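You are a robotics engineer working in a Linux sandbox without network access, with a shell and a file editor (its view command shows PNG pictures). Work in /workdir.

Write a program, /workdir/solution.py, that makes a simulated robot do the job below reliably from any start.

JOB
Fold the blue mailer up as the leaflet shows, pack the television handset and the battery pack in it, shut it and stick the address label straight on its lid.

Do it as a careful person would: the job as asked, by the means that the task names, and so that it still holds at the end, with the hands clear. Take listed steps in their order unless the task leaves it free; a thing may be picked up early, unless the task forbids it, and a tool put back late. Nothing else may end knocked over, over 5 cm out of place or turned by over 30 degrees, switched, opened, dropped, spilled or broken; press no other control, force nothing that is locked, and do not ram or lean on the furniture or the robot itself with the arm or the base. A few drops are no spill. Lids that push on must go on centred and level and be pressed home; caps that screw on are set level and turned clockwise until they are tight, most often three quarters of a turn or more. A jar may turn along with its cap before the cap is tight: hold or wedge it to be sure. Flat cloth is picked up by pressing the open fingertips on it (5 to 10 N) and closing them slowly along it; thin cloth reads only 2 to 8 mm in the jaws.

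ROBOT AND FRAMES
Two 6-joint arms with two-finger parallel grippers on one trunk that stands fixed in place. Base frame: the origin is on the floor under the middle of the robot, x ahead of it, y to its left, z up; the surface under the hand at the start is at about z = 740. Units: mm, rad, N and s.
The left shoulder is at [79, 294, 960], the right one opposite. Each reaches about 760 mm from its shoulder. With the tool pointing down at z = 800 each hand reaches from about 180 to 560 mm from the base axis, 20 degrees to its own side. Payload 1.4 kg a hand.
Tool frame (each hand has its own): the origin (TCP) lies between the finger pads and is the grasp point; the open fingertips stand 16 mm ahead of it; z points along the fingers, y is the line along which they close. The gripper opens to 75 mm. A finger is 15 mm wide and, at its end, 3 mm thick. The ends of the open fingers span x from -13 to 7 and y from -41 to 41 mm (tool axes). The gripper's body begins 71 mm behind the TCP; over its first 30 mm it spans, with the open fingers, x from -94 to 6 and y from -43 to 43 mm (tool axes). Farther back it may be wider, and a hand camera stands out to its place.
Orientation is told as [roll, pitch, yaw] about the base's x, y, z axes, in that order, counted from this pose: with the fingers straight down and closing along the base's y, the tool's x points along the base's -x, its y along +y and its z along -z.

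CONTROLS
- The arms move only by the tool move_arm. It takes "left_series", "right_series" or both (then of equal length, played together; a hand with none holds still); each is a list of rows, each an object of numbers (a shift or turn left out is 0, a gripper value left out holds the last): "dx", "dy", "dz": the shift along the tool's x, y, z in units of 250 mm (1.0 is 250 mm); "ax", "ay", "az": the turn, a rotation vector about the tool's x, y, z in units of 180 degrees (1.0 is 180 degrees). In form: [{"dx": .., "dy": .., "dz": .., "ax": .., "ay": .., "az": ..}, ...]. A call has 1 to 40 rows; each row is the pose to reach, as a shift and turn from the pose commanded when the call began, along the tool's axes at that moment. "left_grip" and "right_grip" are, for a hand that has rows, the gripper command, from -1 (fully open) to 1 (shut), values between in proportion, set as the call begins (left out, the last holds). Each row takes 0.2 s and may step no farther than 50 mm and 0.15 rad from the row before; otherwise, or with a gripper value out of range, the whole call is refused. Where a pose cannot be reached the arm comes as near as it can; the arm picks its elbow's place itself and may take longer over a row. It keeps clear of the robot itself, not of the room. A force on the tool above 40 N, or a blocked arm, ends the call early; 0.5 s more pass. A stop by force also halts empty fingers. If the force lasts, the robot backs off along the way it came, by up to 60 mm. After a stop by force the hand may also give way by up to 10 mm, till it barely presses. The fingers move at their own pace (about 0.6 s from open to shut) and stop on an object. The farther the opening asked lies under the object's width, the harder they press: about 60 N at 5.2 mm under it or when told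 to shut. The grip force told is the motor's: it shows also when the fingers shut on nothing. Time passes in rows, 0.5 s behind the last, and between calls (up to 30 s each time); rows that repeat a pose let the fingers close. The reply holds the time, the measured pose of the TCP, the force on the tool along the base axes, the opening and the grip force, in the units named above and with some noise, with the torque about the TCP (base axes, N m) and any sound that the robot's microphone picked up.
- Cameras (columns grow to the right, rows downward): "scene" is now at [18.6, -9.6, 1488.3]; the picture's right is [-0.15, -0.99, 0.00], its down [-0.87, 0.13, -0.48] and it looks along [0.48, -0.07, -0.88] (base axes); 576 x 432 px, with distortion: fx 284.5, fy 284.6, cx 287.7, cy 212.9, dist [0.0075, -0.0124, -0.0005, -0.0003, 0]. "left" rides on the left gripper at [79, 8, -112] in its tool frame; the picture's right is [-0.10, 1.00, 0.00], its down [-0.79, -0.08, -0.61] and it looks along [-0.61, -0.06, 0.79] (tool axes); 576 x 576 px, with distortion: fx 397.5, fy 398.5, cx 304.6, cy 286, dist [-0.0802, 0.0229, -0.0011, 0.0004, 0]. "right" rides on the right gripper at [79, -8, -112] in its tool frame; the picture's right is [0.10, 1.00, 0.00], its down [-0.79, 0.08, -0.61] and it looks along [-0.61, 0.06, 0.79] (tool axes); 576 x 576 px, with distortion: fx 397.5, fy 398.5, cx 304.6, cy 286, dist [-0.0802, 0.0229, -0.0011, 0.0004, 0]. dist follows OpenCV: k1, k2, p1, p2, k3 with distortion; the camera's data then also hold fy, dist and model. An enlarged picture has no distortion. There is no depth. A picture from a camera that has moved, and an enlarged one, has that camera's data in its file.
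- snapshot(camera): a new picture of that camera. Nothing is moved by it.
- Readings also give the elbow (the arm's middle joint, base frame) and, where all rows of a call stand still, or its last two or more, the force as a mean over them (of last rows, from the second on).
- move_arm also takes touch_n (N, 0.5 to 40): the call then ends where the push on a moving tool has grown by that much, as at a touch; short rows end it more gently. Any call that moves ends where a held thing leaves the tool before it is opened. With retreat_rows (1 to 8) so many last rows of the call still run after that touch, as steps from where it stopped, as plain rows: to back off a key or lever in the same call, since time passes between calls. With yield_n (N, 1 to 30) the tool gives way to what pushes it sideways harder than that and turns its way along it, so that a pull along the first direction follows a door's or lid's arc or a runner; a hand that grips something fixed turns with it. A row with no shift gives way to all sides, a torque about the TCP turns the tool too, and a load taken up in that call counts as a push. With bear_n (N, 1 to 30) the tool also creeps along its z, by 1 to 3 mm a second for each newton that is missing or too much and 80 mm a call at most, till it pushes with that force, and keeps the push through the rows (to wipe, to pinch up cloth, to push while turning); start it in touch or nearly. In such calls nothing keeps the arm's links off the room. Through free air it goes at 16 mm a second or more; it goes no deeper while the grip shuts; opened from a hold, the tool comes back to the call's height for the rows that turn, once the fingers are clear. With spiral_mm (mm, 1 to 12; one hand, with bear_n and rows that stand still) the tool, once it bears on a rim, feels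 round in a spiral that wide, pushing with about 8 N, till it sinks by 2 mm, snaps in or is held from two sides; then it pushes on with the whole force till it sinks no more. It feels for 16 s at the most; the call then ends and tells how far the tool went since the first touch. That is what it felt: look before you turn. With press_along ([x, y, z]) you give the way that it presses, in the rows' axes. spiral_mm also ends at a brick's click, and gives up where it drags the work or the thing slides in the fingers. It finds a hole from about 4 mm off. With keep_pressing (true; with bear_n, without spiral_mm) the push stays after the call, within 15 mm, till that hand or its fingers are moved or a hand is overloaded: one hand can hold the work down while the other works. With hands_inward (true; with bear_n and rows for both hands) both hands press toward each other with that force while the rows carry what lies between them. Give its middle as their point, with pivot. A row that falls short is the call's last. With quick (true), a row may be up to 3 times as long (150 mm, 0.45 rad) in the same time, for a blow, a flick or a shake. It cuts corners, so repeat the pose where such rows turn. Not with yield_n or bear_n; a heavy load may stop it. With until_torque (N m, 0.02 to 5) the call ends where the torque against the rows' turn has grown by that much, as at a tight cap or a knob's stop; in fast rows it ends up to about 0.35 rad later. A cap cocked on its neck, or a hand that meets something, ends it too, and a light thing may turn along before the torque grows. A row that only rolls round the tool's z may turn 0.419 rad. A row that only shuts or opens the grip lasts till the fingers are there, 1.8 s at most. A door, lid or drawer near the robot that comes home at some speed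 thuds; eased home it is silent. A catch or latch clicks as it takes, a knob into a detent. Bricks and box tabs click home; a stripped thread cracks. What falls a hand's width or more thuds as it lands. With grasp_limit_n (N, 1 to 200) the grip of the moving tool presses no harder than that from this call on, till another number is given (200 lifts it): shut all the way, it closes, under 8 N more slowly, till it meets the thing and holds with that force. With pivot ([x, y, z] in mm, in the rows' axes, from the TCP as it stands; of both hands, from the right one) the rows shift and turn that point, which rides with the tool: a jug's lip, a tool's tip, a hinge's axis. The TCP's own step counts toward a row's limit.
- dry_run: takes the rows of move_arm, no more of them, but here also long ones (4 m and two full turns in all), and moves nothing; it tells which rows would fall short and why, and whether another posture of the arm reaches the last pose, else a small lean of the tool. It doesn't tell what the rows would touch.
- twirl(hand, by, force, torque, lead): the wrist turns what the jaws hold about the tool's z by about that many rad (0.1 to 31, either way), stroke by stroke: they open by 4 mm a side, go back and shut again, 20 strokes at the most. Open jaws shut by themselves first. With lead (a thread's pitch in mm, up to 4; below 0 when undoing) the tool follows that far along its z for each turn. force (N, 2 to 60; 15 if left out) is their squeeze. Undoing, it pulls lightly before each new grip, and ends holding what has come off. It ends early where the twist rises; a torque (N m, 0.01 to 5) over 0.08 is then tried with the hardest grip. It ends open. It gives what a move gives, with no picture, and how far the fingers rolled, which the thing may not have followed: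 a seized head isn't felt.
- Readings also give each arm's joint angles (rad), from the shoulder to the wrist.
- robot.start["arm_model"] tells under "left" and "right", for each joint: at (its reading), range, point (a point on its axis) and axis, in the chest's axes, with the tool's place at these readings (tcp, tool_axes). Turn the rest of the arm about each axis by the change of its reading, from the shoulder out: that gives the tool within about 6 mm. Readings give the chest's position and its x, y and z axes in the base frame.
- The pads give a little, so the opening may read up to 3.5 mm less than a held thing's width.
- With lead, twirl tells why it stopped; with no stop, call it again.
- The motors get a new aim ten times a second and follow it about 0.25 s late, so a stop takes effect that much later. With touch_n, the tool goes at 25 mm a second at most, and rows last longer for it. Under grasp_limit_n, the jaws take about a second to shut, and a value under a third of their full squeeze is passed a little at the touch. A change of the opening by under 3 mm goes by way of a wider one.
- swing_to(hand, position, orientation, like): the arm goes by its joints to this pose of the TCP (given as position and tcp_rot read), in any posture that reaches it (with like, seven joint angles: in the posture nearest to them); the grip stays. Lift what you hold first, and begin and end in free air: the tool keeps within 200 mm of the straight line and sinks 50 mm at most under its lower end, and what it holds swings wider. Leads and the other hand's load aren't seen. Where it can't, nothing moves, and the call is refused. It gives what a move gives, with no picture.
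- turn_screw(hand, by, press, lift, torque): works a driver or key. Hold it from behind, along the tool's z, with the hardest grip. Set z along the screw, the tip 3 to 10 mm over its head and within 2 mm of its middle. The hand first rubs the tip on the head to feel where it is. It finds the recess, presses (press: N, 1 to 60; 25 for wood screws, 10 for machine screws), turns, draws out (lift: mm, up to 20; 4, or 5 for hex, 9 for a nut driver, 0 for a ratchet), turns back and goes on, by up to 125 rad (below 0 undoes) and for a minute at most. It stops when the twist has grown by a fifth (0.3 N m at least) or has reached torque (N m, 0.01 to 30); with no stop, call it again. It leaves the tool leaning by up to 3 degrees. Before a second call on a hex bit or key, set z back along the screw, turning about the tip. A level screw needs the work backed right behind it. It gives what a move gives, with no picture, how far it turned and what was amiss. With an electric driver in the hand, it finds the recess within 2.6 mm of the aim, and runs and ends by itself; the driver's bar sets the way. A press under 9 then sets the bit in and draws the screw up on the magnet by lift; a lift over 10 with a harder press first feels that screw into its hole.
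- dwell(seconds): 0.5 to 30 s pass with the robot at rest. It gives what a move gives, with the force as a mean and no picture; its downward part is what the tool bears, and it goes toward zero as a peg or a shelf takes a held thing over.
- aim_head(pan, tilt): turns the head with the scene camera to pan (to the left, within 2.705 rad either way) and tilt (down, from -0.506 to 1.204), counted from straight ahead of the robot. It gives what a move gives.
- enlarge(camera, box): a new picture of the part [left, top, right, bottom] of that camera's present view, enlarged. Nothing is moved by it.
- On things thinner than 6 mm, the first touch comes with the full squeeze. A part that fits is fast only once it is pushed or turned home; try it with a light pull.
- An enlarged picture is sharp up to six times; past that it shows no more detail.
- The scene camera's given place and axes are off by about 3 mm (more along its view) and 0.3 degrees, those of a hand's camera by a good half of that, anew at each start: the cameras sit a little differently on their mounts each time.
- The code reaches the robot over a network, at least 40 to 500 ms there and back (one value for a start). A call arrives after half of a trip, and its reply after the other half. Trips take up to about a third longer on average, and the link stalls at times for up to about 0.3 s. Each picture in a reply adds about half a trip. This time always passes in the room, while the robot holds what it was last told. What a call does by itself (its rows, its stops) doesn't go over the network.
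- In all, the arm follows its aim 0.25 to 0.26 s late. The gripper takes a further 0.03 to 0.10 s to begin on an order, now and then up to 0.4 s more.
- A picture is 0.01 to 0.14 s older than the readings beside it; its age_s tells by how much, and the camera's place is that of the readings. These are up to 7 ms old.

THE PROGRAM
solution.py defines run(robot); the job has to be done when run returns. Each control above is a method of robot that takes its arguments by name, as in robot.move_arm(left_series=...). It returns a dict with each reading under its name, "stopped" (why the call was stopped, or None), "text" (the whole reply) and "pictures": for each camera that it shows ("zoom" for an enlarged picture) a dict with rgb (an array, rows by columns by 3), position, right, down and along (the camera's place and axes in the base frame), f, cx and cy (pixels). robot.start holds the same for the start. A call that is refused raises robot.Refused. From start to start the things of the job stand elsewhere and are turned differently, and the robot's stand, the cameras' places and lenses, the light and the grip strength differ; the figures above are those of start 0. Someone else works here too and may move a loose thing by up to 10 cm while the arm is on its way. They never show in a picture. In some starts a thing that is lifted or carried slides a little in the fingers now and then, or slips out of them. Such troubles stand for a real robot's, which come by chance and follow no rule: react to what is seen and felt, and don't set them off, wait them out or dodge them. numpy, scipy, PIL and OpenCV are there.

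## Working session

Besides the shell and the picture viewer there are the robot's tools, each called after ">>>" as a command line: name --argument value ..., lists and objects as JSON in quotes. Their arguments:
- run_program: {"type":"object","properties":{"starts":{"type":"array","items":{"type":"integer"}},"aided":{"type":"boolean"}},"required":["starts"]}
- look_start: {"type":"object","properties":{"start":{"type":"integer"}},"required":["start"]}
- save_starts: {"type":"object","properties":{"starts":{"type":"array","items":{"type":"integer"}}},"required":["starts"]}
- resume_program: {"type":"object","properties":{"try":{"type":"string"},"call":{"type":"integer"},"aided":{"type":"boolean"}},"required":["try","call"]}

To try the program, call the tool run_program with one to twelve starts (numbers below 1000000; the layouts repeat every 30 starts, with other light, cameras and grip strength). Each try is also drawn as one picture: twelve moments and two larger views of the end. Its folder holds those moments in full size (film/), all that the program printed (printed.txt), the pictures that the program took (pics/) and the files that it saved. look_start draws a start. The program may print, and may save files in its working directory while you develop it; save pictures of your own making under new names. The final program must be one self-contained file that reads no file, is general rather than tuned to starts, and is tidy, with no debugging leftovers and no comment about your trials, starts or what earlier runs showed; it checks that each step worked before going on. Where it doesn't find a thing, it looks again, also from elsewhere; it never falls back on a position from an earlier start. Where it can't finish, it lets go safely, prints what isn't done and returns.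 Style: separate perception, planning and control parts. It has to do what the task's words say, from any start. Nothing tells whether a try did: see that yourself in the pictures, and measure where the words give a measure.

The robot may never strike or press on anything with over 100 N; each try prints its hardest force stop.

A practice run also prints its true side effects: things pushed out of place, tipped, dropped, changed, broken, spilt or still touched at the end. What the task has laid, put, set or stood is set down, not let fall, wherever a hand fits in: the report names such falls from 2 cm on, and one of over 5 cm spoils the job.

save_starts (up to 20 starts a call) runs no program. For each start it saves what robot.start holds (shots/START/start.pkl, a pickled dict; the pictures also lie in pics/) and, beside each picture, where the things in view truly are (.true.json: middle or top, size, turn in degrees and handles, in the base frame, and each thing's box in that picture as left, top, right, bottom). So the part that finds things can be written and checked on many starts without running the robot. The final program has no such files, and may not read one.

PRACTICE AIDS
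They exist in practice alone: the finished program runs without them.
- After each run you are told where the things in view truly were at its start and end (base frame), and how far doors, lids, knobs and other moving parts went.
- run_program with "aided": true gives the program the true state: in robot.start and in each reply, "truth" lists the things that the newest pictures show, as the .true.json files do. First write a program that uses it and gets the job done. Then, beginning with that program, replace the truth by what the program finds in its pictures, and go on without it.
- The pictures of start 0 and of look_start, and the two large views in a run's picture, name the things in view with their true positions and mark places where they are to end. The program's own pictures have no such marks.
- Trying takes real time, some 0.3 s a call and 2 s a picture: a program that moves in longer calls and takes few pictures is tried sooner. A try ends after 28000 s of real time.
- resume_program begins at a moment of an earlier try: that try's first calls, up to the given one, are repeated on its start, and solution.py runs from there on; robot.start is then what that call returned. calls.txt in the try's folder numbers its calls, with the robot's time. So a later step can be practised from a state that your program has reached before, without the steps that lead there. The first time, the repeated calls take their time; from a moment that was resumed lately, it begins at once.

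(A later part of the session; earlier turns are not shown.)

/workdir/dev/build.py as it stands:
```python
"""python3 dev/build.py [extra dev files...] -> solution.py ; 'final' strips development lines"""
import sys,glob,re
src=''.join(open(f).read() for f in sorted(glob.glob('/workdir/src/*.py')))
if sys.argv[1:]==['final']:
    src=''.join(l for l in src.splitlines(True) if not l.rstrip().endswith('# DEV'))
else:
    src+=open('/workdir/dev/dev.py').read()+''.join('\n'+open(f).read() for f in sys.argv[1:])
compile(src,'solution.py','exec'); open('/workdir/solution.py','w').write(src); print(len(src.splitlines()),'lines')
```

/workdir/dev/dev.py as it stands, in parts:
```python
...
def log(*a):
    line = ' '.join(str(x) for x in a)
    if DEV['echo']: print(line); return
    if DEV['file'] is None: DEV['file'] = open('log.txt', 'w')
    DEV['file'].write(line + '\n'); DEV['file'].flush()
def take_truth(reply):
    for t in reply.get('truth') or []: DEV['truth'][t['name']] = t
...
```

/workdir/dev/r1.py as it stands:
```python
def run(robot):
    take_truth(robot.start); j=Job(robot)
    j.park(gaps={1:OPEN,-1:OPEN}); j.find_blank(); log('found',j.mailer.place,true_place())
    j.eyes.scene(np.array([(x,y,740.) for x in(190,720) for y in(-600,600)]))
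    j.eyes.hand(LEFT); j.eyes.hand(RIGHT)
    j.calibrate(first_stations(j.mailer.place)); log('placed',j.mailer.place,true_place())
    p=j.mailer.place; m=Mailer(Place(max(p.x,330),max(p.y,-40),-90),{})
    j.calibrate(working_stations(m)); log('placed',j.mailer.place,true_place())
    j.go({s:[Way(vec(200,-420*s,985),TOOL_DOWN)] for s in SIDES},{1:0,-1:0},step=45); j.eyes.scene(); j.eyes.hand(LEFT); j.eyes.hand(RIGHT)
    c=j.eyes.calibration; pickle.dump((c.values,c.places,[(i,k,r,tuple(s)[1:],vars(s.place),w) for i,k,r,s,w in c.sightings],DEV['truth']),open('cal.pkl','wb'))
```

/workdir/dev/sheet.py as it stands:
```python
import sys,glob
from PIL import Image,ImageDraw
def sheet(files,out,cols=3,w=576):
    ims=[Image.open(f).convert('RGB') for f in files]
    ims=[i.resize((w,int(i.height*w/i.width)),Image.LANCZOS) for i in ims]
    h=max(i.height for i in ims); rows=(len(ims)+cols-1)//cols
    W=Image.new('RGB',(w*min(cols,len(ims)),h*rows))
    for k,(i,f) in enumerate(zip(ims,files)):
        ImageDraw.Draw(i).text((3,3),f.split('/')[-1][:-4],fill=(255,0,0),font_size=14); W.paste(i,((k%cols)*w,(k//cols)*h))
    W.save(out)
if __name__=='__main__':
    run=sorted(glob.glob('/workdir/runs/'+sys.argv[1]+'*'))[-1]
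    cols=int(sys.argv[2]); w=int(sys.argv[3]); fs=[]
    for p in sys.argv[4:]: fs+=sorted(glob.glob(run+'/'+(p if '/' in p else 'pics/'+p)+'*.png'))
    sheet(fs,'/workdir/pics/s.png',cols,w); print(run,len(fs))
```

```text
truly, at the end (base frame, mm): blue mailer middle [416.0, -128.0, 742.0], turned 134.0 degrees; television handset middle [252.0, 123.0, 749.0], turned -55.0 degrees; blue mailer inside top [413.0, -131.0, 743.0], turned 134.0 degrees; battery pack middle [431.0, 110.0, 748.0], turned 4.0 degrees; address label middle [372.0, -452.0, 815.0], turned -86.0 degrees; blue mailer tuck flap middle [238.0, -300.0, 742.0], turned to 0.0 degrees (shut 90.0, open 0.0); blue mailer lid middle [295.0, -245.0, 742.0], turned to 0.0 degrees (shut 90.0, open 0.0); blue mailer left lid wing middle [371.0, -324.0, 742.0], turned to -0.0 degrees (shut 90.0, open 0.0); label feeder middle [413.0, -449.0, 777.0], turned -86.0 degrees; blue mailer right lid wing middle [219.0, -167.0, 742.0], turned to -0.0 degrees (shut 90.0, open 0.0); blue mailer back wall middle [355.0, -187.0, 742.0], turned to -0.0 degrees (shut 90.0, open 0.0); blue mailer left back ear middle [439.0, -272.0, 742.0], turned to -0.0 degrees (shut 90.0, open 0.0); blue mailer right back ear middle [273.0, -101.0, 742.0], turned to -0.0 degrees (shut 90.0, open 0.0); blue mailer left outer wall middle [505.0, -221.0, 742.0], turned to 0.0 degrees (shut 90.0, open 0.0); blue mailer left wall top middle [529.0, -245.0, 742.0], turned to 0.0 degrees (shut 90.0, open 0.0); blue mailer right outer wall middle [326.0, -36.0, 742.0], turned to -0.0 degrees (shut 90.0, open 0.0)
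truly, parts that move: blue mailer right inner wall turns from 90 (shut) to 0 (open) degrees: 0 at the start, 0 to 0 on the way, 0 at the end; blue mailer right wall top turns from 90 (shut) to 0 (open) degrees: 0 at the start, 0 to 0 on the way, 0 at the end; blue mailer lid turns from 90 (shut) to 0 (open) degrees: 0 at the start, 0 to 0 on the way, 0 at the end; blue mailer left lid wing turns from 90 (shut) to 0 (open) degrees: -0 at the start, -0 to -0 on the way, -0 at the end; blue mailer right outer wall turns from 90 (shut) to 0 (open) degrees: -0 at the start, -0 to -0 on the way, -0 at the end; blue mailer tuck flap turns from 90 (shut) to 0 (open) degrees: 0 at the start, 0 to 0 on the way, 0 at the end; blue mailer back wall turns from 90 (shut) to 0 (open) degrees: -0 at the start, -0 to -0 on the way, -0 at the end; blue mailer right front ear turns from 90 (shut) to 0 (open) degrees: -0 at the start, -0 to -0 on the way, -0 at the end
Traceback (most recent call last):
  File "solution.py", line 873, in run
    j.park(gaps={1:OPEN,-1:OPEN}); j.find_blank(); log('found',j.mailer.place,true_place())
    ~~~~~~^^^^^^^^^^^^^^^^^^^^^^^
  File "solution.py", line 763, in park
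    self.go({side: [self.parking(side)] for side in sides}, gaps, step=45, free=True)
    ~~~~~~~^^^^^^^^^^^^^^^^^^^^^^^^^^^^^^^^^^^^^^^^^^^^^^^^^^^^^^^^^^^^^^^^^^^^^^^^^^
  File "solution.py", line 674, in go
    reply = self.call("move_arm", **series, **grips, **options)
  File "solution.py", line 659, in call
    trace(self, name, reply)  # DEV
    ~~~~~^^^^^^^^^^^^^^^^^^^
  File "solution.py", line 867, in trace
    if hasattr(body.robot, 'contacts'): o += ' ' + truth_text() + '\n         ' + body.robot.contacts()
                                                                                  ~~~~~~~~~~~~~~~~~~~^^
Refused: no such method

start 5: the program crashed; ended at 2 s after 2 calls; force stops 0; side effects: none; picture: runs/021_start5/film.png
truly, at the start (base frame, mm): blue mailer middle [468.0, -110.0, 741.0], turned -124.0 degrees; television handset middle [547.0, 149.0, 749.0], turned 46.0 degrees; blue mailer inside top [471.0, -112.0, 743.0], turned -124.0 degrees; battery pack middle [434.0, 173.0, 748.0], turned 87.0 degrees; address label middle [402.0, -470.0, 815.0], turned -95.0 degrees; blue mailer right front ear middle [332.0, -162.0, 741.0], turned to -0.0 degrees (shut 90.0, open 0.0); blue mailer right outer wall middle [395.0, -217.0, 741.0], turned to -0.0 degrees (shut 90.0, open 0.0); blue mailer right wall top middle [376.0, -245.0, 741.0], turned to 0.0 degrees (shut 90.0, open 0.0); blue mailer right inner wall middle [357.0, -272.0, 741.0], turned to 0.0 degrees (shut 90.0, open 0.0); blue mailer front wall middle [398.0, -63.0, 741.0], turned to 0.0 degrees (shut 90.0, open 0.0); blue mailer right back ear middle [470.0, -255.0, 741.0], turned to 0.0 degrees (shut 90.0, open 0.0); blue mailer back wall middle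 [538.0, -158.0, 741.0], turned to -0.0 degrees (shut 90.0, open 0.0); blue mailer right lid wing middle [545.0, -295.0, 741.0], turned to 0.0 degrees (shut 90.0, open 0.0); blue mailer left front ear middle [466.0, 35.0, 741.0], turned to -0.0 degrees (shut 90.0, open 0.0); blue mailer lid middle [606.0, -204.0, 741.0], turned to -0.0 degrees (shut 90.0, open 0.0); blue mailer left outer wall middle [540.0, -4.0, 741.0], turned to -0.0 degrees (shut 90.0, open 0.0)
truly, at the end (base frame, mm): blue mailer middle [468.0, -110.0, 741.0], turned -124.0 degrees; television handset middle [547.0, 149.0, 749.0], turned 46.0 degrees; blue mailer inside top [471.0, -112.0, 743.0], turned -124.0 degrees; battery pack middle [434.0, 173.0, 748.0], turned 87.0 degrees; address label middle [402.0, -470.0, 815.0], turned -95.0 degrees; blue mailer right inner wall middle [357.0, -272.0, 741.0], turned to 0.0 degrees (shut 90.0, open 0.0); blue mailer right wall top middle [376.0, -245.0, 741.0], turned to 0.0 degrees (shut 90.0, open 0.0); blue mailer right outer wall middle [395.0, -217.0, 741.0], turned to -0.0 degrees (shut 90.0, open 0.0); blue mailer right front ear middle [332.0, -162.0, 741.0], turned to -0.0 degrees (shut 90.0, open 0.0); label feeder middle [443.0, -474.0, 777.0], turned -95.0 degrees; blue mailer right back ear middle [470.0, -255.0, 741.0], turned to 0.0 degrees (shut 90.0, open 0.0); blue mailer right lid wing middle [545.0, -295.0, 741.0], turned to 0.0 degrees (shut 90.0, open 0.0); blue mailer front wall middle [398.0, -63.0, 741.0], turned to 0.0 degrees (shut 90.0, open 0.0); blue mailer back wall middle [538.0, -158.0, 741.0], turned to -0.0 degrees (shut 90.0, open 0.0); blue mailer left front ear middle [466.0, 35.0, 741.0], turned to -0.0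 degrees (shut 90.0, open 0.0)
truly, parts that move: blue mailer right front ear turns from 90 (shut) to 0 (open) degrees: -0 at the start, -0 to -0 on the way, -0 at the end; blue mailer right outer wall turns from 90 (shut) to 0 (open) degrees: -0 at the start, -0 to -0 on the way, -0 at the end; blue mailer right wall top turns from 90 (shut) to 0 (open) degrees: 0 at the start, 0 to 0 on the way, 0 at the end; blue mailer right inner wall turns from 90 (shut) to 0 (open) degrees: 0 at the start, 0 to 0 on the way, 0 at the end; blue mailer front wall turns from 90 (shut) to 0 (open) degrees: 0 at the start, 0 to 0 on the way, 0 at the end; blue mailer right back ear turns from 90 (shut) to 0 (open) degrees: 0 at the start, 0 to 0 on the way, 0 at the end; blue mailer back wall turns from 90 (shut) to 0 (open) degrees: -0 at the start, -0 to -0 on the way, -0 at the end; blue mailer right lid wing turns from 90 (shut) to 0 (open) degrees: 0 at the start, 0 to 0 on the way, 0 at the end
Traceback (most recent call last):
  File "solution.py", line 873, in run
    j.park(gaps={1:OPEN,-1:OPEN}); j.find_blank(); log('found',j.mailer.place,true_place())
    ~~~~~~^^^^^^^^^^^^^^^^^^^^^^^
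  File "solution.py", line 763, in park
    self.go({side: [self.parking(side)] for side in sides}, gaps, step=45, free=True)
    ~~~~~~~^^^^^^^^^^^^^^^^^^^^^^^^^^^^^^^^^^^^^^^^^^^^^^^^^^^^^^^^^^^^^^^^^^^^^^^^^^
  File "solution.py", line 674, in go
    reply = self.call("move_arm", **series, **grips, **options)
  File "solution.py", line 659, in call
    trace(self, name, reply)  # DEV
    ~~~~~^^^^^^^^^^^^^^^^^^^
  File "solution.py", line 867, in trace
    if hasattr(body.robot, 'contacts'): o += ' ' + truth_text() + '\n         ' + body.robot.contacts()
                                                                                  ~~~~~~~~~~~~~~~~~~~^^
Refused: no such method

start 8: the program crashed; ended at 3 s after 2 calls; force stops 0; side effects: none; picture: runs/021_start8/film.png
truly, at the start (base frame, mm): blue mailer middle [360.0, 8.0, 741.0], turned -119.0 degrees; television handset middle [320.0, 468.0, 749.0], turned 167.0 degrees; blue mailer inside top [363.0, 6.0, 743.0], turned -119.0 degrees; battery pack middle [576.0, 234.0, 748.0], turned -147.0 degrees; address label middle [361.0, -296.0, 815.0], turned -107.0 degrees; blue mailer right front ear middle [229.0, -56.0, 741.0], turned to -0.0 degrees (shut 90.0, open 0.0); blue mailer right outer wall middle [297.0, -105.0, 741.0], turned to -0.0 degrees (shut 90.0, open 0.0); blue mailer right wall top middle [281.0, -135.0, 741.0], turned to 0.0 degrees (shut 90.0, open 0.0); blue mailer front wall middle [286.0, 49.0, 741.0], turned to 0.0 degrees (shut 90.0, open 0.0); blue mailer right inner wall middle [265.0, -164.0, 741.0], turned to 0.0 degrees (shut 90.0, open 0.0); blue mailer left front ear middle [344.0, 152.0, 741.0], turned to -0.0 degrees (shut 90.0, open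 0.0); blue mailer right back ear middle [375.0, -136.0, 741.0], turned to 0.0 degrees (shut 90.0, open 0.0); blue mailer left wall top middle [439.0, 150.0, 741.0], turned to 0.0 degrees (shut 90.0, open 0.0); blue mailer back wall middle [434.0, -33.0, 741.0], turned to -0.0 degrees (shut 90.0, open 0.0); blue mailer left outer wall middle [422.0, 121.0, 741.0], turned to -0.0 degrees (shut 90.0, open 0.0); blue mailer left inner wall middle [455.0, 179.0, 741.0], turned to 0.0 degrees (shut 90.0, open 0.0)
truly, at the end (base frame, mm): blue mailer middle [360.0, 8.0, 741.0], turned -119.0 degrees; television handset middle [320.0, 468.0, 749.0], turned 167.0 degrees; blue mailer inside top [363.0, 6.0, 743.0], turned -119.0 degrees; battery pack middle [576.0, 234.0, 748.0], turned -147.0 degrees; address label middle [361.0, -296.0, 815.0], turned -107.0 degrees; label feeder middle [400.0, -308.0, 777.0], turned -107.0 degrees; blue mailer right inner wall middle [265.0, -164.0, 741.0], turned to 0.0 degrees (shut 90.0, open 0.0); blue mailer right wall top middle [281.0, -135.0, 741.0], turned to 0.0 degrees (shut 90.0, open 0.0); blue mailer left front ear middle [344.0, 152.0, 741.0], turned to -0.0 degrees (shut 90.0, open 0.0); blue mailer right outer wall middle [297.0, -105.0, 741.0], turned to -0.0 degrees (shut 90.0, open 0.0); blue mailer right back ear middle [375.0, -136.0, 741.0], turned to 0.0 degrees (shut 90.0, open 0.0); blue mailer right lid wing middle [453.0, -169.0, 741.0], turned to 0.0 degrees (shut 90.0, open 0.0); blue mailer left inner wall middle [455.0, 179.0, 741.0], turned to 0.0 degrees (shut 90.0, open 0.0); blue mailer left wall top middle [439.0, 150.0, 741.0], turned to 0.0 degrees (shut 90.0, open 0.0); blue mailer right front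 ear middle [229.0, -56.0, 741.0], turned to -0.0 degrees (shut 90.0, open 0.0); blue mailer left outer wall middle [422.0, 121.0, 741.0], turned to -0.0 degrees (shut 90.0, open 0.0)
truly, parts that move: blue mailer right front ear turns from 90 (shut) to 0 (open) degrees: -0 at the start, -0 to -0 on the way, -0 at the end; blue mailer right outer wall turns from 90 (shut) to 0 (open) degrees: -0 at the start, -0 to -0 on the way, -0 at the end; blue mailer right wall top turns from 90 (shut) to 0 (open) degrees: 0 at the start, 0 to 0 on the way, 0 at the end; blue mailer front wall turns from 90 (shut) to 0 (open) degrees: 0 at the start, 0 to 0 on the way, 0 at the end; blue mailer right inner wall turns from 90 (shut) to 0 (open) degrees: 0 at the start, 0 to 0 on the way, 0 at the end; blue mailer left front ear turns from 90 (shut) to 0 (open) degrees: -0 at the start, -0 to -0 on the way, -0 at the end; blue mailer right back ear turns from 90 (shut) to 0 (open) degrees: 0 at the start, 0 to 0 on the way, 0 at the end; blue mailer left wall top turns from 90 (shut) to 0 (open) degrees: 0 at the start, 0 to 0 on the way, 0 at the end
Traceback (most recent call last):
  File "solution.py", line 873, in run
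    j.park(gaps={1:OPEN,-1:OPEN}); j.find_blank(); log('found',j.mailer.place,true_place())
    ~~~~~~^^^^^^^^^^^^^^^^^^^^^^^
  File "solution.py", line 763, in park
    self.go({side: [self.parking(side)] for side in sides}, gaps, step=45, free=True)
    ~~~~~~~^^^^^^^^^^^^^^^^^^^^^^^^^^^^^^^^^^^^^^^^^^^^^^^^^^^^^^^^^^^^^^^^^^^^^^^^^^
  File "solution.py", line 674, in go
    reply = self.call("move_arm", **series, **grips, **options)
  File "solution.py", line 659, in call
    trace(self, name, reply)  # DEV
    ~~~~~^^^^^^^^^^^^^^^^^^^
  File "solution.py", line 867, in trace
    if hasattr(body.robot, 'contacts'): o += ' ' + truth_text() + '\n         ' + body.robot.contacts()
                                                                                  ~~~~~~~~~~~~~~~~~~~^^
Refused: no such method

start 9: the program crashed; ended at 3 s after 2 calls; force stops 0; side effects: none; picture: runs/021_start9/film.png
truly, at the start (base frame, mm): blue mailer middle [277.0, -177.0, 741.0], turned -111.0 degrees; television handset middle [372.0, 304.0, 749.0], turned -107.0 degrees; blue mailer inside top [280.0, -179.0, 743.0], turned -111.0 degrees; battery pack middle [513.0, 99.0, 748.0], turned 63.0 degrees; address label middle [348.0, -474.0, 815.0], turned -86.0 degrees; blue mailer back wall middle [356.0, -208.0, 741.0], turned to -0.0 degrees (shut 90.0, open 0.0); blue mailer right back ear middle [311.0, -318.0, 741.0], turned to 0.0 degrees (shut 90.0, open 0.0); blue mailer lid middle [433.0, -239.0, 741.0], turned to -0.0 degrees (shut 90.0, open 0.0); blue mailer right outer wall middle [230.0, -298.0, 741.0], turned to -0.0 degrees (shut 90.0, open 0.0); blue mailer left front ear middle [243.0, -37.0, 741.0], turned to -0.0 degrees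 (shut 90.0, open 0.0); blue mailer right lid wing middle [393.0, -341.0, 741.0], turned to 0.0 degrees (shut 90.0, open 0.0); blue mailer left inner wall middle [348.0, 5.0, 741.0], turned to 0.0 degrees (shut 90.0, open 0.0); blue mailer left wall top middle [336.0, -26.0, 741.0], turned to 0.0 degrees (shut 90.0, open 0.0); blue mailer right wall top middle [217.0, -329.0, 741.0], turned to 0.0 degrees (shut 90.0, open 0.0); blue mailer front wall middle [198.0, -147.0, 741.0], turned to 0.0 degrees (shut 90.0, open 0.0); blue mailer left outer wall middle [324.0, -57.0, 741.0], turned to -0.0 degrees (shut 90.0, open 0.0)
truly, at the end (base frame, mm): blue mailer middle [277.0, -177.0, 741.0], turned -111.0 degrees; television handset middle [372.0, 304.0, 749.0], turned -107.0 degrees; blue mailer inside top [280.0, -179.0, 743.0], turned -111.0 degrees; battery pack middle [513.0, 99.0, 748.0], turned 63.0 degrees; address label middle [348.0, -474.0, 815.0], turned -86.0 degrees; blue mailer right wall top middle [217.0, -329.0, 741.0], turned to 0.0 degrees (shut 90.0, open 0.0); blue mailer right outer wall middle [230.0, -298.0, 741.0], turned to -0.0 degrees (shut 90.0, open 0.0); blue mailer right inner wall middle [205.0, -360.0, 741.0], turned to 0.0 degrees (shut 90.0, open 0.0); blue mailer right back ear middle [311.0, -318.0, 741.0], turned to 0.0 degrees (shut 90.0, open 0.0); blue mailer right front ear middle [156.0, -258.0, 741.0], turned to -0.0 degrees (shut 90.0, open 0.0); blue mailer right lid wing middle [393.0, -341.0, 741.0], turned to 0.0 degrees (shut 90.0, open 0.0); label feeder middle [388.0, -471.0, 777.0], turned -86.0 degrees; blue mailer back wall middle [356.0, -208.0, 741.0], turned to -0.0 degrees (shut 90.0, open 0.0); blue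 mailer front wall middle [198.0, -147.0, 741.0], turned to 0.0 degrees (shut 90.0, open 0.0); blue mailer lid middle [433.0, -239.0, 741.0], turned to -0.0 degrees (shut 90.0, open 0.0); blue mailer tuck flap middle [506.0, -268.0, 741.0], turned to -0.0 degrees (shut 90.0, open 0.0)
truly, parts that move: blue mailer back wall turns from 90 (shut) to 0 (open) degrees: -0 at the start, -0 to -0 on the way, -0 at the end; blue mailer right back ear turns from 90 (shut) to 0 (open) degrees: 0 at the start, 0 to 0 on the way, 0 at the end; blue mailer lid turns from 90 (shut) to 0 (open) degrees: -0 at the start, -0 to -0 on the way, -0 at the end; blue mailer right outer wall turns from 90 (shut) to 0 (open) degrees: -0 at the start, -0 to -0 on the way, -0 at the end; blue mailer left front ear turns from 90 (shut) to 0 (open) degrees: -0 at the start, -0 to -0 on the way, -0 at the end; blue mailer right lid wing turns from 90 (shut) to 0 (open) degrees: 0 at the start, 0 to 0 on the way, 0 at the end; blue mailer left inner wall turns from 90 (shut) to 0 (open) degrees: 0 at the start, 0 to 0 on the way, 0 at the end; blue mailer left wall top turns from 90 (shut) to 0 (open) degrees: 0 at the start, 0 to 0 on the way, 0 at the end
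Traceback (most recent call last):
  File "solution.py", line 873, in run
    j.park(gaps={1:OPEN,-1:OPEN}); j.find_blank(); log('found',j.mailer.place,true_place())
    ~~~~~~^^^^^^^^^^^^^^^^^^^^^^^
  File "solution.py", line 763, in park
    self.go({side: [self.parking(side)] for side in sides}, gaps, step=45, free=True)
    ~~~~~~~^^^^^^^^^^^^^^^^^^^^^^^^^^^^^^^^^^^^^^^^^^^^^^^^^^^^^^^^^^^^^^^^^^^^^^^^^^
  File "solution.py", line 674, in go
    reply = self.call("move_arm", **series, **grips, **options)
  File "solution.py", line 659, in call
    trace(self, name, reply)  # DEV
    ~~~~~^^^^^^^^^^^^^^^^^^^
  File "solution.py", line 867, in trace
    if hasattr(body.robot, 'contacts'): o += ' ' + truth_text() + '\n         ' + body.robot.contacts()
                                                                                  ~~~~~~~~~~~~~~~~~~~^^
Refused: no such method

start 11: the program crashed; ended at 2 s after 2 calls; force stops 0; side effects: none; picture: runs/021_start11/film.png
truly, at the start (base frame, mm): blue mailer middle [263.0, -158.0, 741.0], turned -75.0 degrees; television handset middle [308.0, 177.0, 749.0], turned -165.0 degrees; blue mailer inside top [267.0, -156.0, 743.0], turned -75.0 degrees; battery pack middle [457.0, 99.0, 748.0], turned -8.0 degrees; address label middle [383.0, -522.0, 815.0], turned -57.0 degrees; blue mailer left wall top middle [220.0, 0.0, 741.0], turned to 0.0 degrees (shut 90.0, open 0.0); blue mailer left back ear middle [311.0, -21.0, 741.0], turned to 0.0 degrees (shut 90.0, open 0.0); blue mailer left inner wall middle [211.0, 32.0, 741.0], turned to 0.0 degrees (shut 90.0, open 0.0); blue mailer left outer wall middle [229.0, -33.0, 741.0], turned to -0.0 degrees (shut 90.0, open 0.0);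 blue mailer right outer wall middle [297.0, -282.0, 741.0], turned to -0.0 degrees (shut 90.0, open 0.0); blue mailer right wall top middle [306.0, -315.0, 741.0], turned to 0.0 degrees (shut 90.0, open 0.0); blue mailer right front ear middle [214.0, -294.0, 741.0], turned to -0.0 degrees (shut 90.0, open 0.0); blue mailer right inner wall middle [315.0, -347.0, 741.0], turned to 0.0 degrees (shut 90.0, open 0.0); blue mailer left lid wing middle [396.0, -8.0, 741.0], turned to 0.0 degrees (shut 90.0, open 0.0); blue mailer right back ear middle [374.0, -250.0, 741.0], turned to 0.0 degrees (shut 90.0, open 0.0); blue mailer left front ear middle [151.0, -65.0, 741.0], turned to -0.0 degrees (shut 90.0, open 0.0)
truly, at the end (base frame, mm): blue mailer middle [263.0, -158.0, 741.0], turned -75.0 degrees; television handset middle [308.0, 177.0, 749.0], turned -165.0 degrees; blue mailer inside top [267.0, -156.0, 743.0], turned -75.0 degrees; battery pack middle [457.0, 99.0, 748.0], turned -8.0 degrees; address label middle [383.0, -522.0, 815.0], turned -57.0 degrees; blue mailer right front ear middle [214.0, -294.0, 741.0], turned to -0.0 degrees (shut 90.0, open 0.0); blue mailer right wall top middle [306.0, -315.0, 741.0], turned to 0.0 degrees (shut 90.0, open 0.0); blue mailer right outer wall middle [297.0, -282.0, 741.0], turned to -0.0 degrees (shut 90.0, open 0.0); blue mailer right inner wall middle [315.0, -347.0, 741.0], turned to 0.0 degrees (shut 90.0, open 0.0); blue mailer right back ear middle [374.0, -250.0, 741.0], turned to 0.0 degrees (shut 90.0, open 0.0); blue mailer front wall middle [182.0, -180.0, 741.0], turned to -0.0 degrees (shut 90.0, open 0.0); label feeder middle [416.0, -500.0, 777.0], turned -57.0 degrees; blue mailer back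 wall middle [344.0, -135.0, 741.0], turned to -0.0 degrees (shut 90.0, open 0.0); blue mailer right lid wing middle [454.0, -219.0, 741.0], turned to 0.0 degrees (shut 90.0, open 0.0); blue mailer lid middle [424.0, -113.0, 741.0], turned to -0.0 degrees (shut 90.0, open 0.0); blue mailer left front ear middle [151.0, -65.0, 741.0], turned to -0.0 degrees (shut 90.0, open 0.0)
truly, parts that move: blue mailer left wall top turns from 90 (shut) to 0 (open) degrees: 0 at the start, 0 to 0 on the way, 0 at the end; blue mailer left back ear turns from 90 (shut) to 0 (open) degrees: 0 at the start, 0 to 0 on the way, 0 at the end; blue mailer left inner wall turns from 90 (shut) to 0 (open) degrees: 0 at the start, 0 to 0 on the way, 0 at the end; blue mailer left outer wall turns from 90 (shut) to 0 (open) degrees: -0 at the start, -0 to -0 on the way, -0 at the end; blue mailer right outer wall turns from 90 (shut) to 0 (open) degrees: -0 at the start, -0 to -0 on the way, -0 at the end; blue mailer right wall top turns from 90 (shut) to 0 (open) degrees: 0 at the start, 0 to 0 on the way, 0 at the end; blue mailer right front ear turns from 90 (shut) to 0 (open) degrees: -0 at the start, -0 to -0 on the way, -0 at the end; blue mailer right inner wall turns from 90 (shut) to 0 (open) degrees: 0 at the start, 0 to 0 on the way, 0 at the end
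Traceback (most recent call last):
  File "solution.py", line 873, in run
    j.park(gaps={1:OPEN,-1:OPEN}); j.find_blank(); log('found',j.mailer.place,true_place())
    ~~~~~~^^^^^^^^^^^^^^^^^^^^^^^
  File "solution.py", line 763, in park
    self.go({side: [self.parking(side)] for side in sides}, gaps, step=45, free=True)
    ~~~~~~~^^^^^^^^^^^^^^^^^^^^^^^^^^^^^^^^^^^^^^^^^^^^^^^^^^^^^^^^^^^^^^^^^^^^^^^^^^
  File "solution.py", line 674, in go
    reply = self.call("move_arm", **series, **grips, **options)
  File "solution.py", line 659, in call
    trace(self, name, reply)  # DEV
    ~~~~~^^^^^^^^^^^^^^^^^^^
  File "solution.py", line 867, in trace
    if hasattr(body.robot, 'contacts'): o += ' ' + truth_text() + '\n         ' + body.robot.contacts()
                                                                                  ~~~~~~~~~~~~~~~~~~~^^
Refused: no such method

start 16: the program crashed; ended at 2 s after 2 calls; force stops 0; side effects: none; picture: runs/021_start16/film.png
truly, at the start (base frame, mm): blue mailer middle [440.0, -68.0, 741.0], turned -9.0 degrees; television handset middle [487.0, 359.0, 749.0], turned -2.0 degrees; blue mailer inside top [441.0, -64.0, 743.0], turned -9.0 degrees; battery pack middle [279.0, 207.0, 748.0], turned -132.0 degrees; address label middle [357.0, -322.0, 815.0], turned -121.0 degrees; blue mailer left front ear middle [310.0, -131.0, 741.0], turned to -0.0 degrees (shut 90.0, open 0.0); blue mailer left outer wall middle [313.0, -47.0, 741.0], turned to -0.0 degrees (shut 90.0, open 0.0); blue mailer left lid wing middle [358.0, 115.0, 741.0], turned to 0.0 degrees (shut 90.0, open 0.0); blue mailer left wall top middle [279.0, -42.0, 741.0], turned to 0.0 degrees (shut 90.0, open 0.0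); blue mailer left inner wall middle [246.0, -37.0, 741.0], turned to 0.0 degrees (shut 90.0, open 0.0); blue mailer front wall middle [427.0, -151.0, 741.0], turned to 0.0 degrees (shut 90.0, open 0.0); blue mailer tuck flap middle [479.0, 176.0, 741.0], turned to -0.0 degrees (shut 90.0, open 0.0); blue mailer lid middle [466.0, 98.0, 741.0], turned to -0.0 degrees (shut 90.0, open 0.0); blue mailer left back ear middle [336.0, 33.0, 741.0], turned to 0.0 degrees (shut 90.0, open 0.0); blue mailer back wall middle [453.0, 16.0, 741.0], turned to -0.0 degrees (shut 90.0, open 0.0); label feeder middle [392.0, -342.0, 777.0], turned -121.0 degrees
truly, at the end (base frame, mm): blue mailer middle [440.0, -68.0, 741.0], turned -9.0 degrees; television handset middle [487.0, 359.0, 749.0], turned -2.0 degrees; blue mailer inside top [441.0, -64.0, 743.0], turned -9.0 degrees; battery pack middle [279.0, 207.0, 748.0], turned -132.0 degrees; address label middle [357.0, -322.0, 815.0], turned -121.0 degrees; label feeder middle [392.0, -342.0, 777.0], turned -121.0 degrees; blue mailer left front ear middle [310.0, -131.0, 741.0], turned to -0.0 degrees (shut 90.0, open 0.0); blue mailer left lid wing middle [358.0, 115.0, 741.0], turned to 0.0 degrees (shut 90.0, open 0.0); blue mailer front wall middle [427.0, -151.0, 741.0], turned to 0.0 degrees (shut 90.0, open 0.0); blue mailer tuck flap middle [479.0, 176.0, 741.0], turned to -0.0 degrees (shut 90.0, open 0.0); blue mailer left outer wall middle [313.0, -47.0, 741.0], turned to -0.0 degrees (shut 90.0, open 0.0); blue mailer left wall top middle [279.0, -42.0, 741.0], turned to 0.0 degrees (shut 90.0, open 0.0); blue mailer left inner wall middle [246.0, -37.0, 741.0], turned to 0.0 degrees (shut 90.0, open 0.0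); blue mailer left back ear middle [336.0, 33.0, 741.0], turned to 0.0 degrees (shut 90.0, open 0.0); blue mailer lid middle [466.0, 98.0, 741.0], turned to -0.0 degrees (shut 90.0, open 0.0); blue mailer right front ear middle [544.0, -169.0, 741.0], turned to -0.0 degrees (shut 90.0, open 0.0)
truly, parts that move: blue mailer left front ear turns from 90 (shut) to 0 (open) degrees: -0 at the start, -0 to -0 on the way, -0 at the end; blue mailer left outer wall turns from 90 (shut) to 0 (open) degrees: -0 at the start, -0 to -0 on the way, -0 at the end; blue mailer left lid wing turns from 90 (shut) to 0 (open) degrees: 0 at the start, 0 to 0 on the way, 0 at the end; blue mailer left wall top turns from 90 (shut) to 0 (open) degrees: 0 at the start, 0 to 0 on the way, 0 at the end; blue mailer left inner wall turns from 90 (shut) to 0 (open) degrees: 0 at the start, 0 to 0 on the way, 0 at the end; blue mailer front wall turns from 90 (shut) to 0 (open) degrees: 0 at the start, 0 to 0 on the way, 0 at the end; blue mailer tuck flap turns from 90 (shut) to 0 (open) degrees: -0 at the start, -0 to -0 on the way, -0 at the end; blue mailer lid turns from 90 (shut) to 0 (open) degrees: -0 at the start, -0 to -0 on the way, -0 at the end
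Traceback (most recent call last):
  File "solution.py", line 873, in run
    j.park(gaps={1:OPEN,-1:OPEN}); j.find_blank(); log('found',j.mailer.place,true_place())
    ~~~~~~^^^^^^^^^^^^^^^^^^^^^^^
  File "solution.py", line 763, in park
    self.go({side: [self.parking(side)] for side in sides}, gaps, step=45, free=True)
    ~~~~~~~^^^^^^^^^^^^^^^^^^^^^^^^^^^^^^^^^^^^^^^^^^^^^^^^^^^^^^^^^^^^^^^^^^^^^^^^^^
  File "solution.py", line 674, in go
    reply = self.call("move_arm", **series, **grips, **options)
  File "solution.py", line 659, in call
    trace(self, name, reply)  # DEV
    ~~~~~^^^^^^^^^^^^^^^^^^^
  File "solution.py", line 867, in trace
    if hasattr(body.robot, 'contacts'): o += ' ' + truth_text() + '\n         ' + body.robot.contacts()
                                                                                  ~~~~~~~~~~~~~~~~~~~^^
Refused: no such method

start 17: the program crashed; ended at 3 s after 2 calls; force stops 0; side effects: none; picture: runs/021_start17/film.png
truly, at the start (base frame, mm): blue mailer middle [448.0, -77.0, 741.0], turned 113.0 degrees; television handset middle [393.0, 498.0, 749.0], turned 137.0 degrees; blue mailer inside top [444.0, -79.0, 743.0], turned 113.0 degrees; battery pack middle [385.0, 361.0, 748.0], turned -93.0 degrees; address label middle [388.0, -365.0, 815.0], turned -69.0 degrees; blue mailer lid middle [293.0, -142.0, 741.0], turned to -0.0 degrees (shut 90.0, open 0.0); blue mailer back wall middle [370.0, -110.0, 741.0], turned to -0.0 degrees (shut 90.0, open 0.0); blue mailer right inner wall middle [372.0, 104.0, 741.0], turned to 0.0 degrees (shut 90.0, open 0.0); blue mailer right lid wing middle [251.0, -41.0, 741.0], turned to 0.0 degrees (shut 90.0, open 0.0); blue mailer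 right back ear middle [325.0, 0.0, 741.0], turned to 0.0 degrees (shut 90.0, open 0.0); blue mailer right wall top middle [385.0, 73.0, 741.0], turned to 0.0 degrees (shut 90.0, open 0.0); blue mailer tuck flap middle [220.0, -172.0, 741.0], turned to -0.0 degrees (shut 90.0, open 0.0); blue mailer left lid wing middle [335.0, -243.0, 741.0], turned to 0.0 degrees (shut 90.0, open 0.0); blue mailer right outer wall middle [398.0, 42.0, 741.0], turned to -0.0 degrees (shut 90.0, open 0.0); blue mailer left back ear middle [417.0, -219.0, 741.0], turned to 0.0 degrees (shut 90.0, open 0.0); blue mailer right front ear middle [479.0, 64.0, 741.0], turned to -0.0 degrees (shut 90.0, open 0.0)
truly, at the end (base frame, mm): blue mailer middle [448.0, -77.0, 741.0], turned 113.0 degrees; television handset middle [393.0, 498.0, 749.0], turned 137.0 degrees; blue mailer inside top [444.0, -79.0, 743.0], turned 113.0 degrees; battery pack middle [385.0, 361.0, 748.0], turned -93.0 degrees; address label middle [388.0, -365.0, 815.0], turned -69.0 degrees; blue mailer left lid wing middle [335.0, -243.0, 741.0], turned to 0.0 degrees (shut 90.0, open 0.0); label feeder middle [426.0, -351.0, 777.0], turned -69.0 degrees; blue mailer tuck flap middle [220.0, -172.0, 741.0], turned to -0.0 degrees (shut 90.0, open 0.0); blue mailer lid middle [293.0, -142.0, 741.0], turned to -0.0 degrees (shut 90.0, open 0.0); blue mailer left back ear middle [417.0, -219.0, 741.0], turned to 0.0 degrees (shut 90.0, open 0.0); blue mailer back wall middle [370.0, -110.0, 741.0], turned to -0.0 degrees (shut 90.0, open 0.0); blue mailer right inner wall middle [372.0, 104.0, 741.0], turned to 0.0 degrees (shut 90.0, open 0.0); blue mailer left wall top middle [511.0, -227.0, 741.0], turned to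 0.0 degrees (shut 90.0, open 0.0); blue mailer left outer wall middle [497.0, -196.0, 741.0], turned to -0.0 degrees (shut 90.0, open 0.0); blue mailer left inner wall middle [523.0, -258.0, 741.0], turned to 0.0 degrees (shut 90.0, open 0.0); blue mailer right wall top middle [385.0, 73.0, 741.0], turned to 0.0 degrees (shut 90.0, open 0.0)
truly, parts that move: blue mailer lid turns from 90 (shut) to 0 (open) degrees: -0 at the start, -0 to -0 on the way, -0 at the end; blue mailer back wall turns from 90 (shut) to 0 (open) degrees: -0 at the start, -0 to -0 on the way, -0 at the end; blue mailer right inner wall turns from 90 (shut) to 0 (open) degrees: 0 at the start, 0 to 0 on the way, 0 at the end; blue mailer right lid wing turns from 90 (shut) to 0 (open) degrees: 0 at the start, 0 to 0 on the way, 0 at the end; blue mailer right back ear turns from 90 (shut) to 0 (open) degrees: 0 at the start, 0 to 0 on the way, 0 at the end; blue mailer right wall top turns from 90 (shut) to 0 (open) degrees: 0 at the start, 0 to 0 on the way, 0 at the end; blue mailer tuck flap turns from 90 (shut) to 0 (open) degrees: -0 at the start, -0 to -0 on the way, -0 at the end; blue mailer left lid wing turns from 90 (shut) to 0 (open) degrees: 0 at the start, 0 to 0 on the way, 0 at the end
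Traceback (most recent call last):
  File "solution.py", line 873, in run
    j.park(gaps={1:OPEN,-1:OPEN}); j.find_blank(); log('found',j.mailer.place,true_place())
    ~~~~~~^^^^^^^^^^^^^^^^^^^^^^^
  File "solution.py", line 763, in park
    self.go({side: [self.parking(side)] for side in sides}, gaps, step=45, free=True)
    ~~~~~~~^^^^^^^^^^^^^^^^^^^^^^^^^^^^^^^^^^^^^^^^^^^^^^^^^^^^^^^^^^^^^^^^^^^^^^^^^^
  File "solution.py", line 674, in go
    reply = self.call("move_arm", **series, **grips, **options)
  File "solution.py", line 659, in call
    trace(self, name, reply)  # DEV
    ~~~~~^^^^^^^^^^^^^^^^^^^
  File "solution.py", line 867, in trace
    if hasattr(body.robot, 'contacts'): o += ' ' + truth_text() + '\n         ' + body.robot.contacts()
                                                                                  ~~~~~~~~~~~~~~~~~~~^^
Refused: no such method

start 18: the program crashed; ended at 2 s after 2 calls; force stops 0; side effects: none; picture: runs/021_start18/film.png
truly, at the start (base frame, mm): blue mailer middle [432.0, -78.0, 741.0], turned 38.0 degrees; television handset middle [426.0, 359.0, 749.0], turned -77.0 degrees; blue mailer inside top [429.0, -75.0, 743.0], turned 38.0 degrees; battery pack middle [645.0, 282.0, 748.0], turned 160.0 degrees; address label middle [480.0, -360.0, 815.0], turned -54.0 degrees; blue mailer tuck flap middle [281.0, 117.0, 741.0], turned to -0.0 degrees (shut 90.0, open 0.0); blue mailer left outer wall middle [330.0, -157.0, 741.0], turned to -0.0 degrees (shut 90.0, open 0.0); blue mailer left wall top middle [303.0, -178.0, 741.0], turned to 0.0 degrees (shut 90.0, open 0.0); blue mailer left front ear middle [389.0, -216.0, 741.0], turned to -0.0 degrees (shut 90.0, open 0.0);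 blue mailer lid middle [329.0, 55.0, 741.0], turned to -0.0 degrees (shut 90.0, open 0.0); blue mailer left inner wall middle [277.0, -198.0, 741.0], turned to 0.0 degrees (shut 90.0, open 0.0); blue mailer right lid wing middle [415.0, 122.0, 741.0], turned to 0.0 degrees (shut 90.0, open 0.0); blue mailer left back ear middle [287.0, -85.0, 741.0], turned to 0.0 degrees (shut 90.0, open 0.0); blue mailer front wall middle [483.0, -144.0, 741.0], turned to 0.0 degrees (shut 90.0, open 0.0); blue mailer back wall middle [380.0, -11.0, 741.0], turned to -0.0 degrees (shut 90.0, open 0.0); blue mailer left lid wing middle [243.0, -12.0, 741.0], turned to 0.0 degrees (shut 90.0, open 0.0)
truly, at the end (base frame, mm): blue mailer middle [432.0, -78.0, 741.0], turned 38.0 degrees; television handset middle [426.0, 359.0, 749.0], turned -77.0 degrees; blue mailer inside top [429.0, -75.0, 743.0], turned 38.0 degrees; battery pack middle [645.0, 282.0, 748.0], turned 160.0 degrees; address label middle [480.0, -360.0, 815.0], turned -54.0 degrees; blue mailer left inner wall middle [277.0, -198.0, 741.0], turned to 0.0 degrees (shut 90.0, open 0.0); blue mailer left wall top middle [303.0, -178.0, 741.0], turned to 0.0 degrees (shut 90.0, open 0.0); blue mailer left front ear middle [389.0, -216.0, 741.0], turned to -0.0 degrees (shut 90.0, open 0.0); blue mailer left outer wall middle [330.0, -157.0, 741.0], turned to -0.0 degrees (shut 90.0, open 0.0); blue mailer tuck flap middle [281.0, 117.0, 741.0], turned to -0.0 degrees (shut 90.0, open 0.0); label feeder middle [513.0, -336.0, 777.0], turned -54.0 degrees; blue mailer left back ear middle [287.0, -85.0, 741.0], turned to 0.0 degrees (shut 90.0, open 0.0); blue mailer right lid wing middle [415.0, 122.0, 741.0],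 turned to 0.0 degrees (shut 90.0, open 0.0); blue mailer lid middle [329.0, 55.0, 741.0], turned to -0.0 degrees (shut 90.0, open 0.0); blue mailer front wall middle [483.0, -144.0, 741.0], turned to 0.0 degrees (shut 90.0, open 0.0); blue mailer left lid wing middle [243.0, -12.0, 741.0], turned to 0.0 degrees (shut 90.0, open 0.0)
truly, parts that move: blue mailer tuck flap turns from 90 (shut) to 0 (open) degrees: -0 at the start, -0 to -0 on the way, -0 at the end; blue mailer left outer wall turns from 90 (shut) to 0 (open) degrees: -0 at the start, -0 to -0 on the way, -0 at the end; blue mailer left wall top turns from 90 (shut) to 0 (open) degrees: 0 at the start, 0 to 0 on the way, 0 at the end; blue mailer left front ear turns from 90 (shut) to 0 (open) degrees: -0 at the start, -0 to -0 on the way, -0 at the end; blue mailer lid turns from 90 (shut) to 0 (open) degrees: -0 at the start, -0 to -0 on the way, -0 at the end; blue mailer left inner wall turns from 90 (shut) to 0 (open) degrees: 0 at the start, 0 to 0 on the way, 0 at the end; blue mailer right lid wing turns from 90 (shut) to 0 (open) degrees: 0 at the start, 0 to 0 on the way, 0 at the end; blue mailer left back ear turns from 90 (shut) to 0 (open) degrees: 0 at the start, 0 to 0 on the way, 0 at the end
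Traceback (most recent call last):
  File "solution.py", line 873, in run
    j.park(gaps={1:OPEN,-1:OPEN}); j.find_blank(); log('found',j.mailer.place,true_place())
    ~~~~~~^^^^^^^^^^^^^^^^^^^^^^^
  File "solution.py", line 763, in park
    self.go({side: [self.parking(side)] for side in sides}, gaps, step=45, free=True)
    ~~~~~~~^^^^^^^^^^^^^^^^^^^^^^^^^^^^^^^^^^^^^^^^^^^^^^^^^^^^^^^^^^^^^^^^^^^^^^^^^^
  File "solution.py", line 674, in go
    reply = self.call("move_arm", **series, **grips, **options)
  File "solution.py", line 659, in call
    trace(self, name, reply)  # DEV
    ~~~~~^^^^^^^^^^^^^^^^^^^
  File "solution.py", line 867, in trace
    if hasattr(body.robot, 'contacts'): o += ' ' + truth_text() + '\n         ' + body.robot.contacts()
                                                                                  ~~~~~~~~~~~~~~~~~~~^^
Refused: no such method
```

```bash
cd /workdir; sed -i "s/if hasattr(body.robot, 'contacts')/if type(body.robot).__name__ == 'Sim'/" dev/dev.py
cat >> dev/dev.py <<'E'
def guarded(f):
    def run(robot):
        import traceback
        t0 = time.time(); take_truth(robot.start)
        try: f(robot)
        except Exception as e: log(traceback.format_exc()); print('EXC', repr(e)[:150])
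        log('real time', round(time.time() - t0))
    return run
E
sed -i 's/^def run(robot):/@guarded\ndef run(robot):/' dev/r1.py; python3 dev/build.py dev/r1.py
```

```text
889 lines
```

>>> run_program --starts '[9]' --aided true

```text
start 9: the program ran to its end; ended at 43 s after 35 calls; force stops 0; side effects: none; picture: runs/022_start9/film.png
truly, at the start (base frame, mm): blue mailer middle [277.0, -177.0, 741.0], turned -111.0 degrees; television handset middle [372.0, 304.0, 749.0], turned -107.0 degrees; blue mailer inside top [280.0, -179.0, 743.0], turned -111.0 degrees; battery pack middle [513.0, 99.0, 748.0], turned 63.0 degrees; address label middle [348.0, -474.0, 815.0], turned -86.0 degrees; blue mailer back wall middle [356.0, -208.0, 741.0], turned to -0.0 degrees (shut 90.0, open 0.0); blue mailer right back ear middle [311.0, -318.0, 741.0], turned to 0.0 degrees (shut 90.0, open 0.0); blue mailer lid middle [433.0, -239.0, 741.0], turned to -0.0 degrees (shut 90.0, open 0.0); blue mailer right outer wall middle [230.0, -298.0, 741.0], turned to -0.0 degrees (shut 90.0, open 0.0); blue mailer left front ear middle [243.0, -37.0, 741.0], turned to -0.0 degrees (shut 90.0, open 0.0); blue mailer right lid wing middle [393.0, -341.0, 741.0], turned to 0.0 degrees (shut 90.0, open 0.0); blue mailer left inner wall middle [348.0, 5.0, 741.0], turned to 0.0 degrees (shut 90.0, open 0.0); blue mailer left wall top middle [336.0, -26.0, 741.0], turned to 0.0 degrees (shut 90.0, open 0.0); blue mailer right wall top middle [217.0, -329.0, 741.0], turned to 0.0 degrees (shut 90.0, open 0.0); blue mailer front wall middle [198.0, -147.0, 741.0], turned to 0.0 degrees (shut 90.0, open 0.0); blue mailer left outer wall middle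 [324.0, -57.0, 741.0], turned to -0.0 degrees (shut 90.0, open 0.0)
truly, at the end (base frame, mm): blue mailer middle [277.0, -177.0, 741.0], turned -111.0 degrees; television handset middle [372.0, 304.0, 749.0], turned -107.0 degrees; blue mailer inside top [280.0, -179.0, 743.0], turned -111.0 degrees; battery pack middle [513.0, 99.0, 748.0], turned 63.0 degrees; address label middle [348.0, -474.0, 815.0], turned -86.0 degrees; blue mailer right inner wall middle [205.0, -360.0, 741.0], turned to 0.0 degrees (shut 90.0, open 0.0); blue mailer right wall top middle [217.0, -329.0, 741.0], turned to 0.0 degrees (shut 90.0, open 0.0); blue mailer right outer wall middle [230.0, -298.0, 741.0], turned to -0.0 degrees (shut 90.0, open 0.0); label feeder middle [388.0, -471.0, 777.0], turned -86.0 degrees; blue mailer right back ear middle [311.0, -318.0, 741.0], turned to 0.0 degrees (shut 90.0, open 0.0); blue mailer right front ear middle [156.0, -258.0, 741.0], turned to -0.0 degrees (shut 90.0, open 0.0); blue mailer right lid wing middle [393.0, -341.0, 741.0], turned to 0.0 degrees (shut 90.0, open 0.0); blue mailer back wall middle [356.0, -208.0, 741.0], turned to -0.0 degrees (shut 90.0, open 0.0); blue mailer front wall middle [198.0, -147.0, 741.0], turned to 0.0 degrees (shut 90.0, open 0.0); blue mailer lid middle [433.0, -239.0, 741.0], turned to -0.0 degrees (shut 90.0, open 0.0); blue mailer tuck flap middle [506.0, -268.0, 741.0], turned to -0.0 degrees (shut 90.0, open 0.0)
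truly, parts that move: blue mailer back wall turns from 90 (shut) to 0 (open) degrees: -0 at the start, -0 to -0 on the way, -0 at the end; blue mailer right back ear turns from 90 (shut) to 0 (open) degrees: 0 at the start, 0 to 0 on the way, 0 at the end; blue mailer lid turns from 90 (shut) to 0 (open) degrees: -0 at the start, -0 to -0 on the way, -0 at the end; blue mailer right outer wall turns from 90 (shut) to 0 (open) degrees: -0 at the start, -0 to -0 on the way, -0 at the end; blue mailer left front ear turns from 90 (shut) to 0 (open) degrees: -0 at the start, -0 to -0 on the way, -0 at the end; blue mailer right lid wing turns from 90 (shut) to 0 (open) degrees: 0 at the start, 0 to 0 on the way, 0 at the end; blue mailer left inner wall turns from 90 (shut) to 0 (open) degrees: 0 at the start, 0 to 0 on the way, 0 at the end; blue mailer left wall top turns from 90 (shut) to 0 (open) degrees: 0 at the start, 0 to 0 on the way, 0 at the end
```

```bash
cd /workdir; grep -v "^\[" runs/022_start9/log.txt | cut -c1-700; python3 dev/sheet.py 022 5 300 '0[0-9][1-9]_' '0[1-9]0_'
```

```text
found Place(x=np.float64(267.49962431666245), y=np.float64(-180.08973867248994), yaw=np.float64(-111.28399955729519)) Place(x=277.0, y=-177.0, yaw=-111.0)
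calibration {0: 1, 1: 3, -1: 3} [-0.1  0.1  0.6 -0.8  0.   0.4  0.7 -0.5  0.6 -1.3  1.5  0.5] [-0.6 -1.5  1.8  0.7 -0.8  0.7  1.2  0.6  1.2 -0.6  0.4  0.  -0.9  0.   0.2 -0.1 -0.1  0.1] rms [0.6 0.6 0.6 0.6 0.7 1.4 0.3] [array([ 274.9, -176.9, -111.5])]
placed Place(x=np.float64(274.931811825731), y=np.float64(-176.9221096894099), yaw=np.float64(-111.48500399102949)) Place(x=277.0, y=-177.0, yaw=-111.0)
calibration {0: 1, 1: 4, -1: 4} [-0.3  0.1  0.6 -0.8  0.1  0.2  1.1 -0.4  0.6 -1.4  1.8  0.8] [-0.6 -1.7  1.8  0.6 -0.6  1.2  1.6  0.2  1.3 -0.9  0.6  0.1 -0.5  0.1 -0.2 -0.2  0.1  0.2] rms [0.6 0.6 0.5 0.5 0.6 1.5 0.3 0.4 0.7 0.8 0.7 0.4 0.7 0.5 0.4 0.3] [array([ 275. , -177.6, -111.6]), array([ 274.8, -177.6, -111.6])]
placed Place(x=np.float64(274.831969474868), y=np.float64(-177.59168502618925), yaw=np.float64(-111.63521037926756)) Place(x=277.0, y=-177.0, yaw=-111.0)
real time 75
/workdir/runs/022_start9 24
```

```bash
cd /workdir; ls runs/022_start9/pics/*.png | xargs -n1 basename | tr '\n' ' '; python3 dev/sheet.py 022 3 500 '002_' '004_' '005_' '006_' '033_' '034_'
```

```text
000_left.png 000_right.png 000_scene.png 002_scene.png 003_zoom.png 004_zoom.png 005_left.png 006_right.png 009_right.png 010_left.png 012_right.png 013_left.png 016_right.png 017_left.png 019_zoom.png 022_right.png 023_left.png 026_right.png 027_left.png 029_right.png 030_left.png 033_right.png 034_left.png 036_zoom.png 039_scene.png 040_left.png 041_right.png /workdir/runs/022_start9 6
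```

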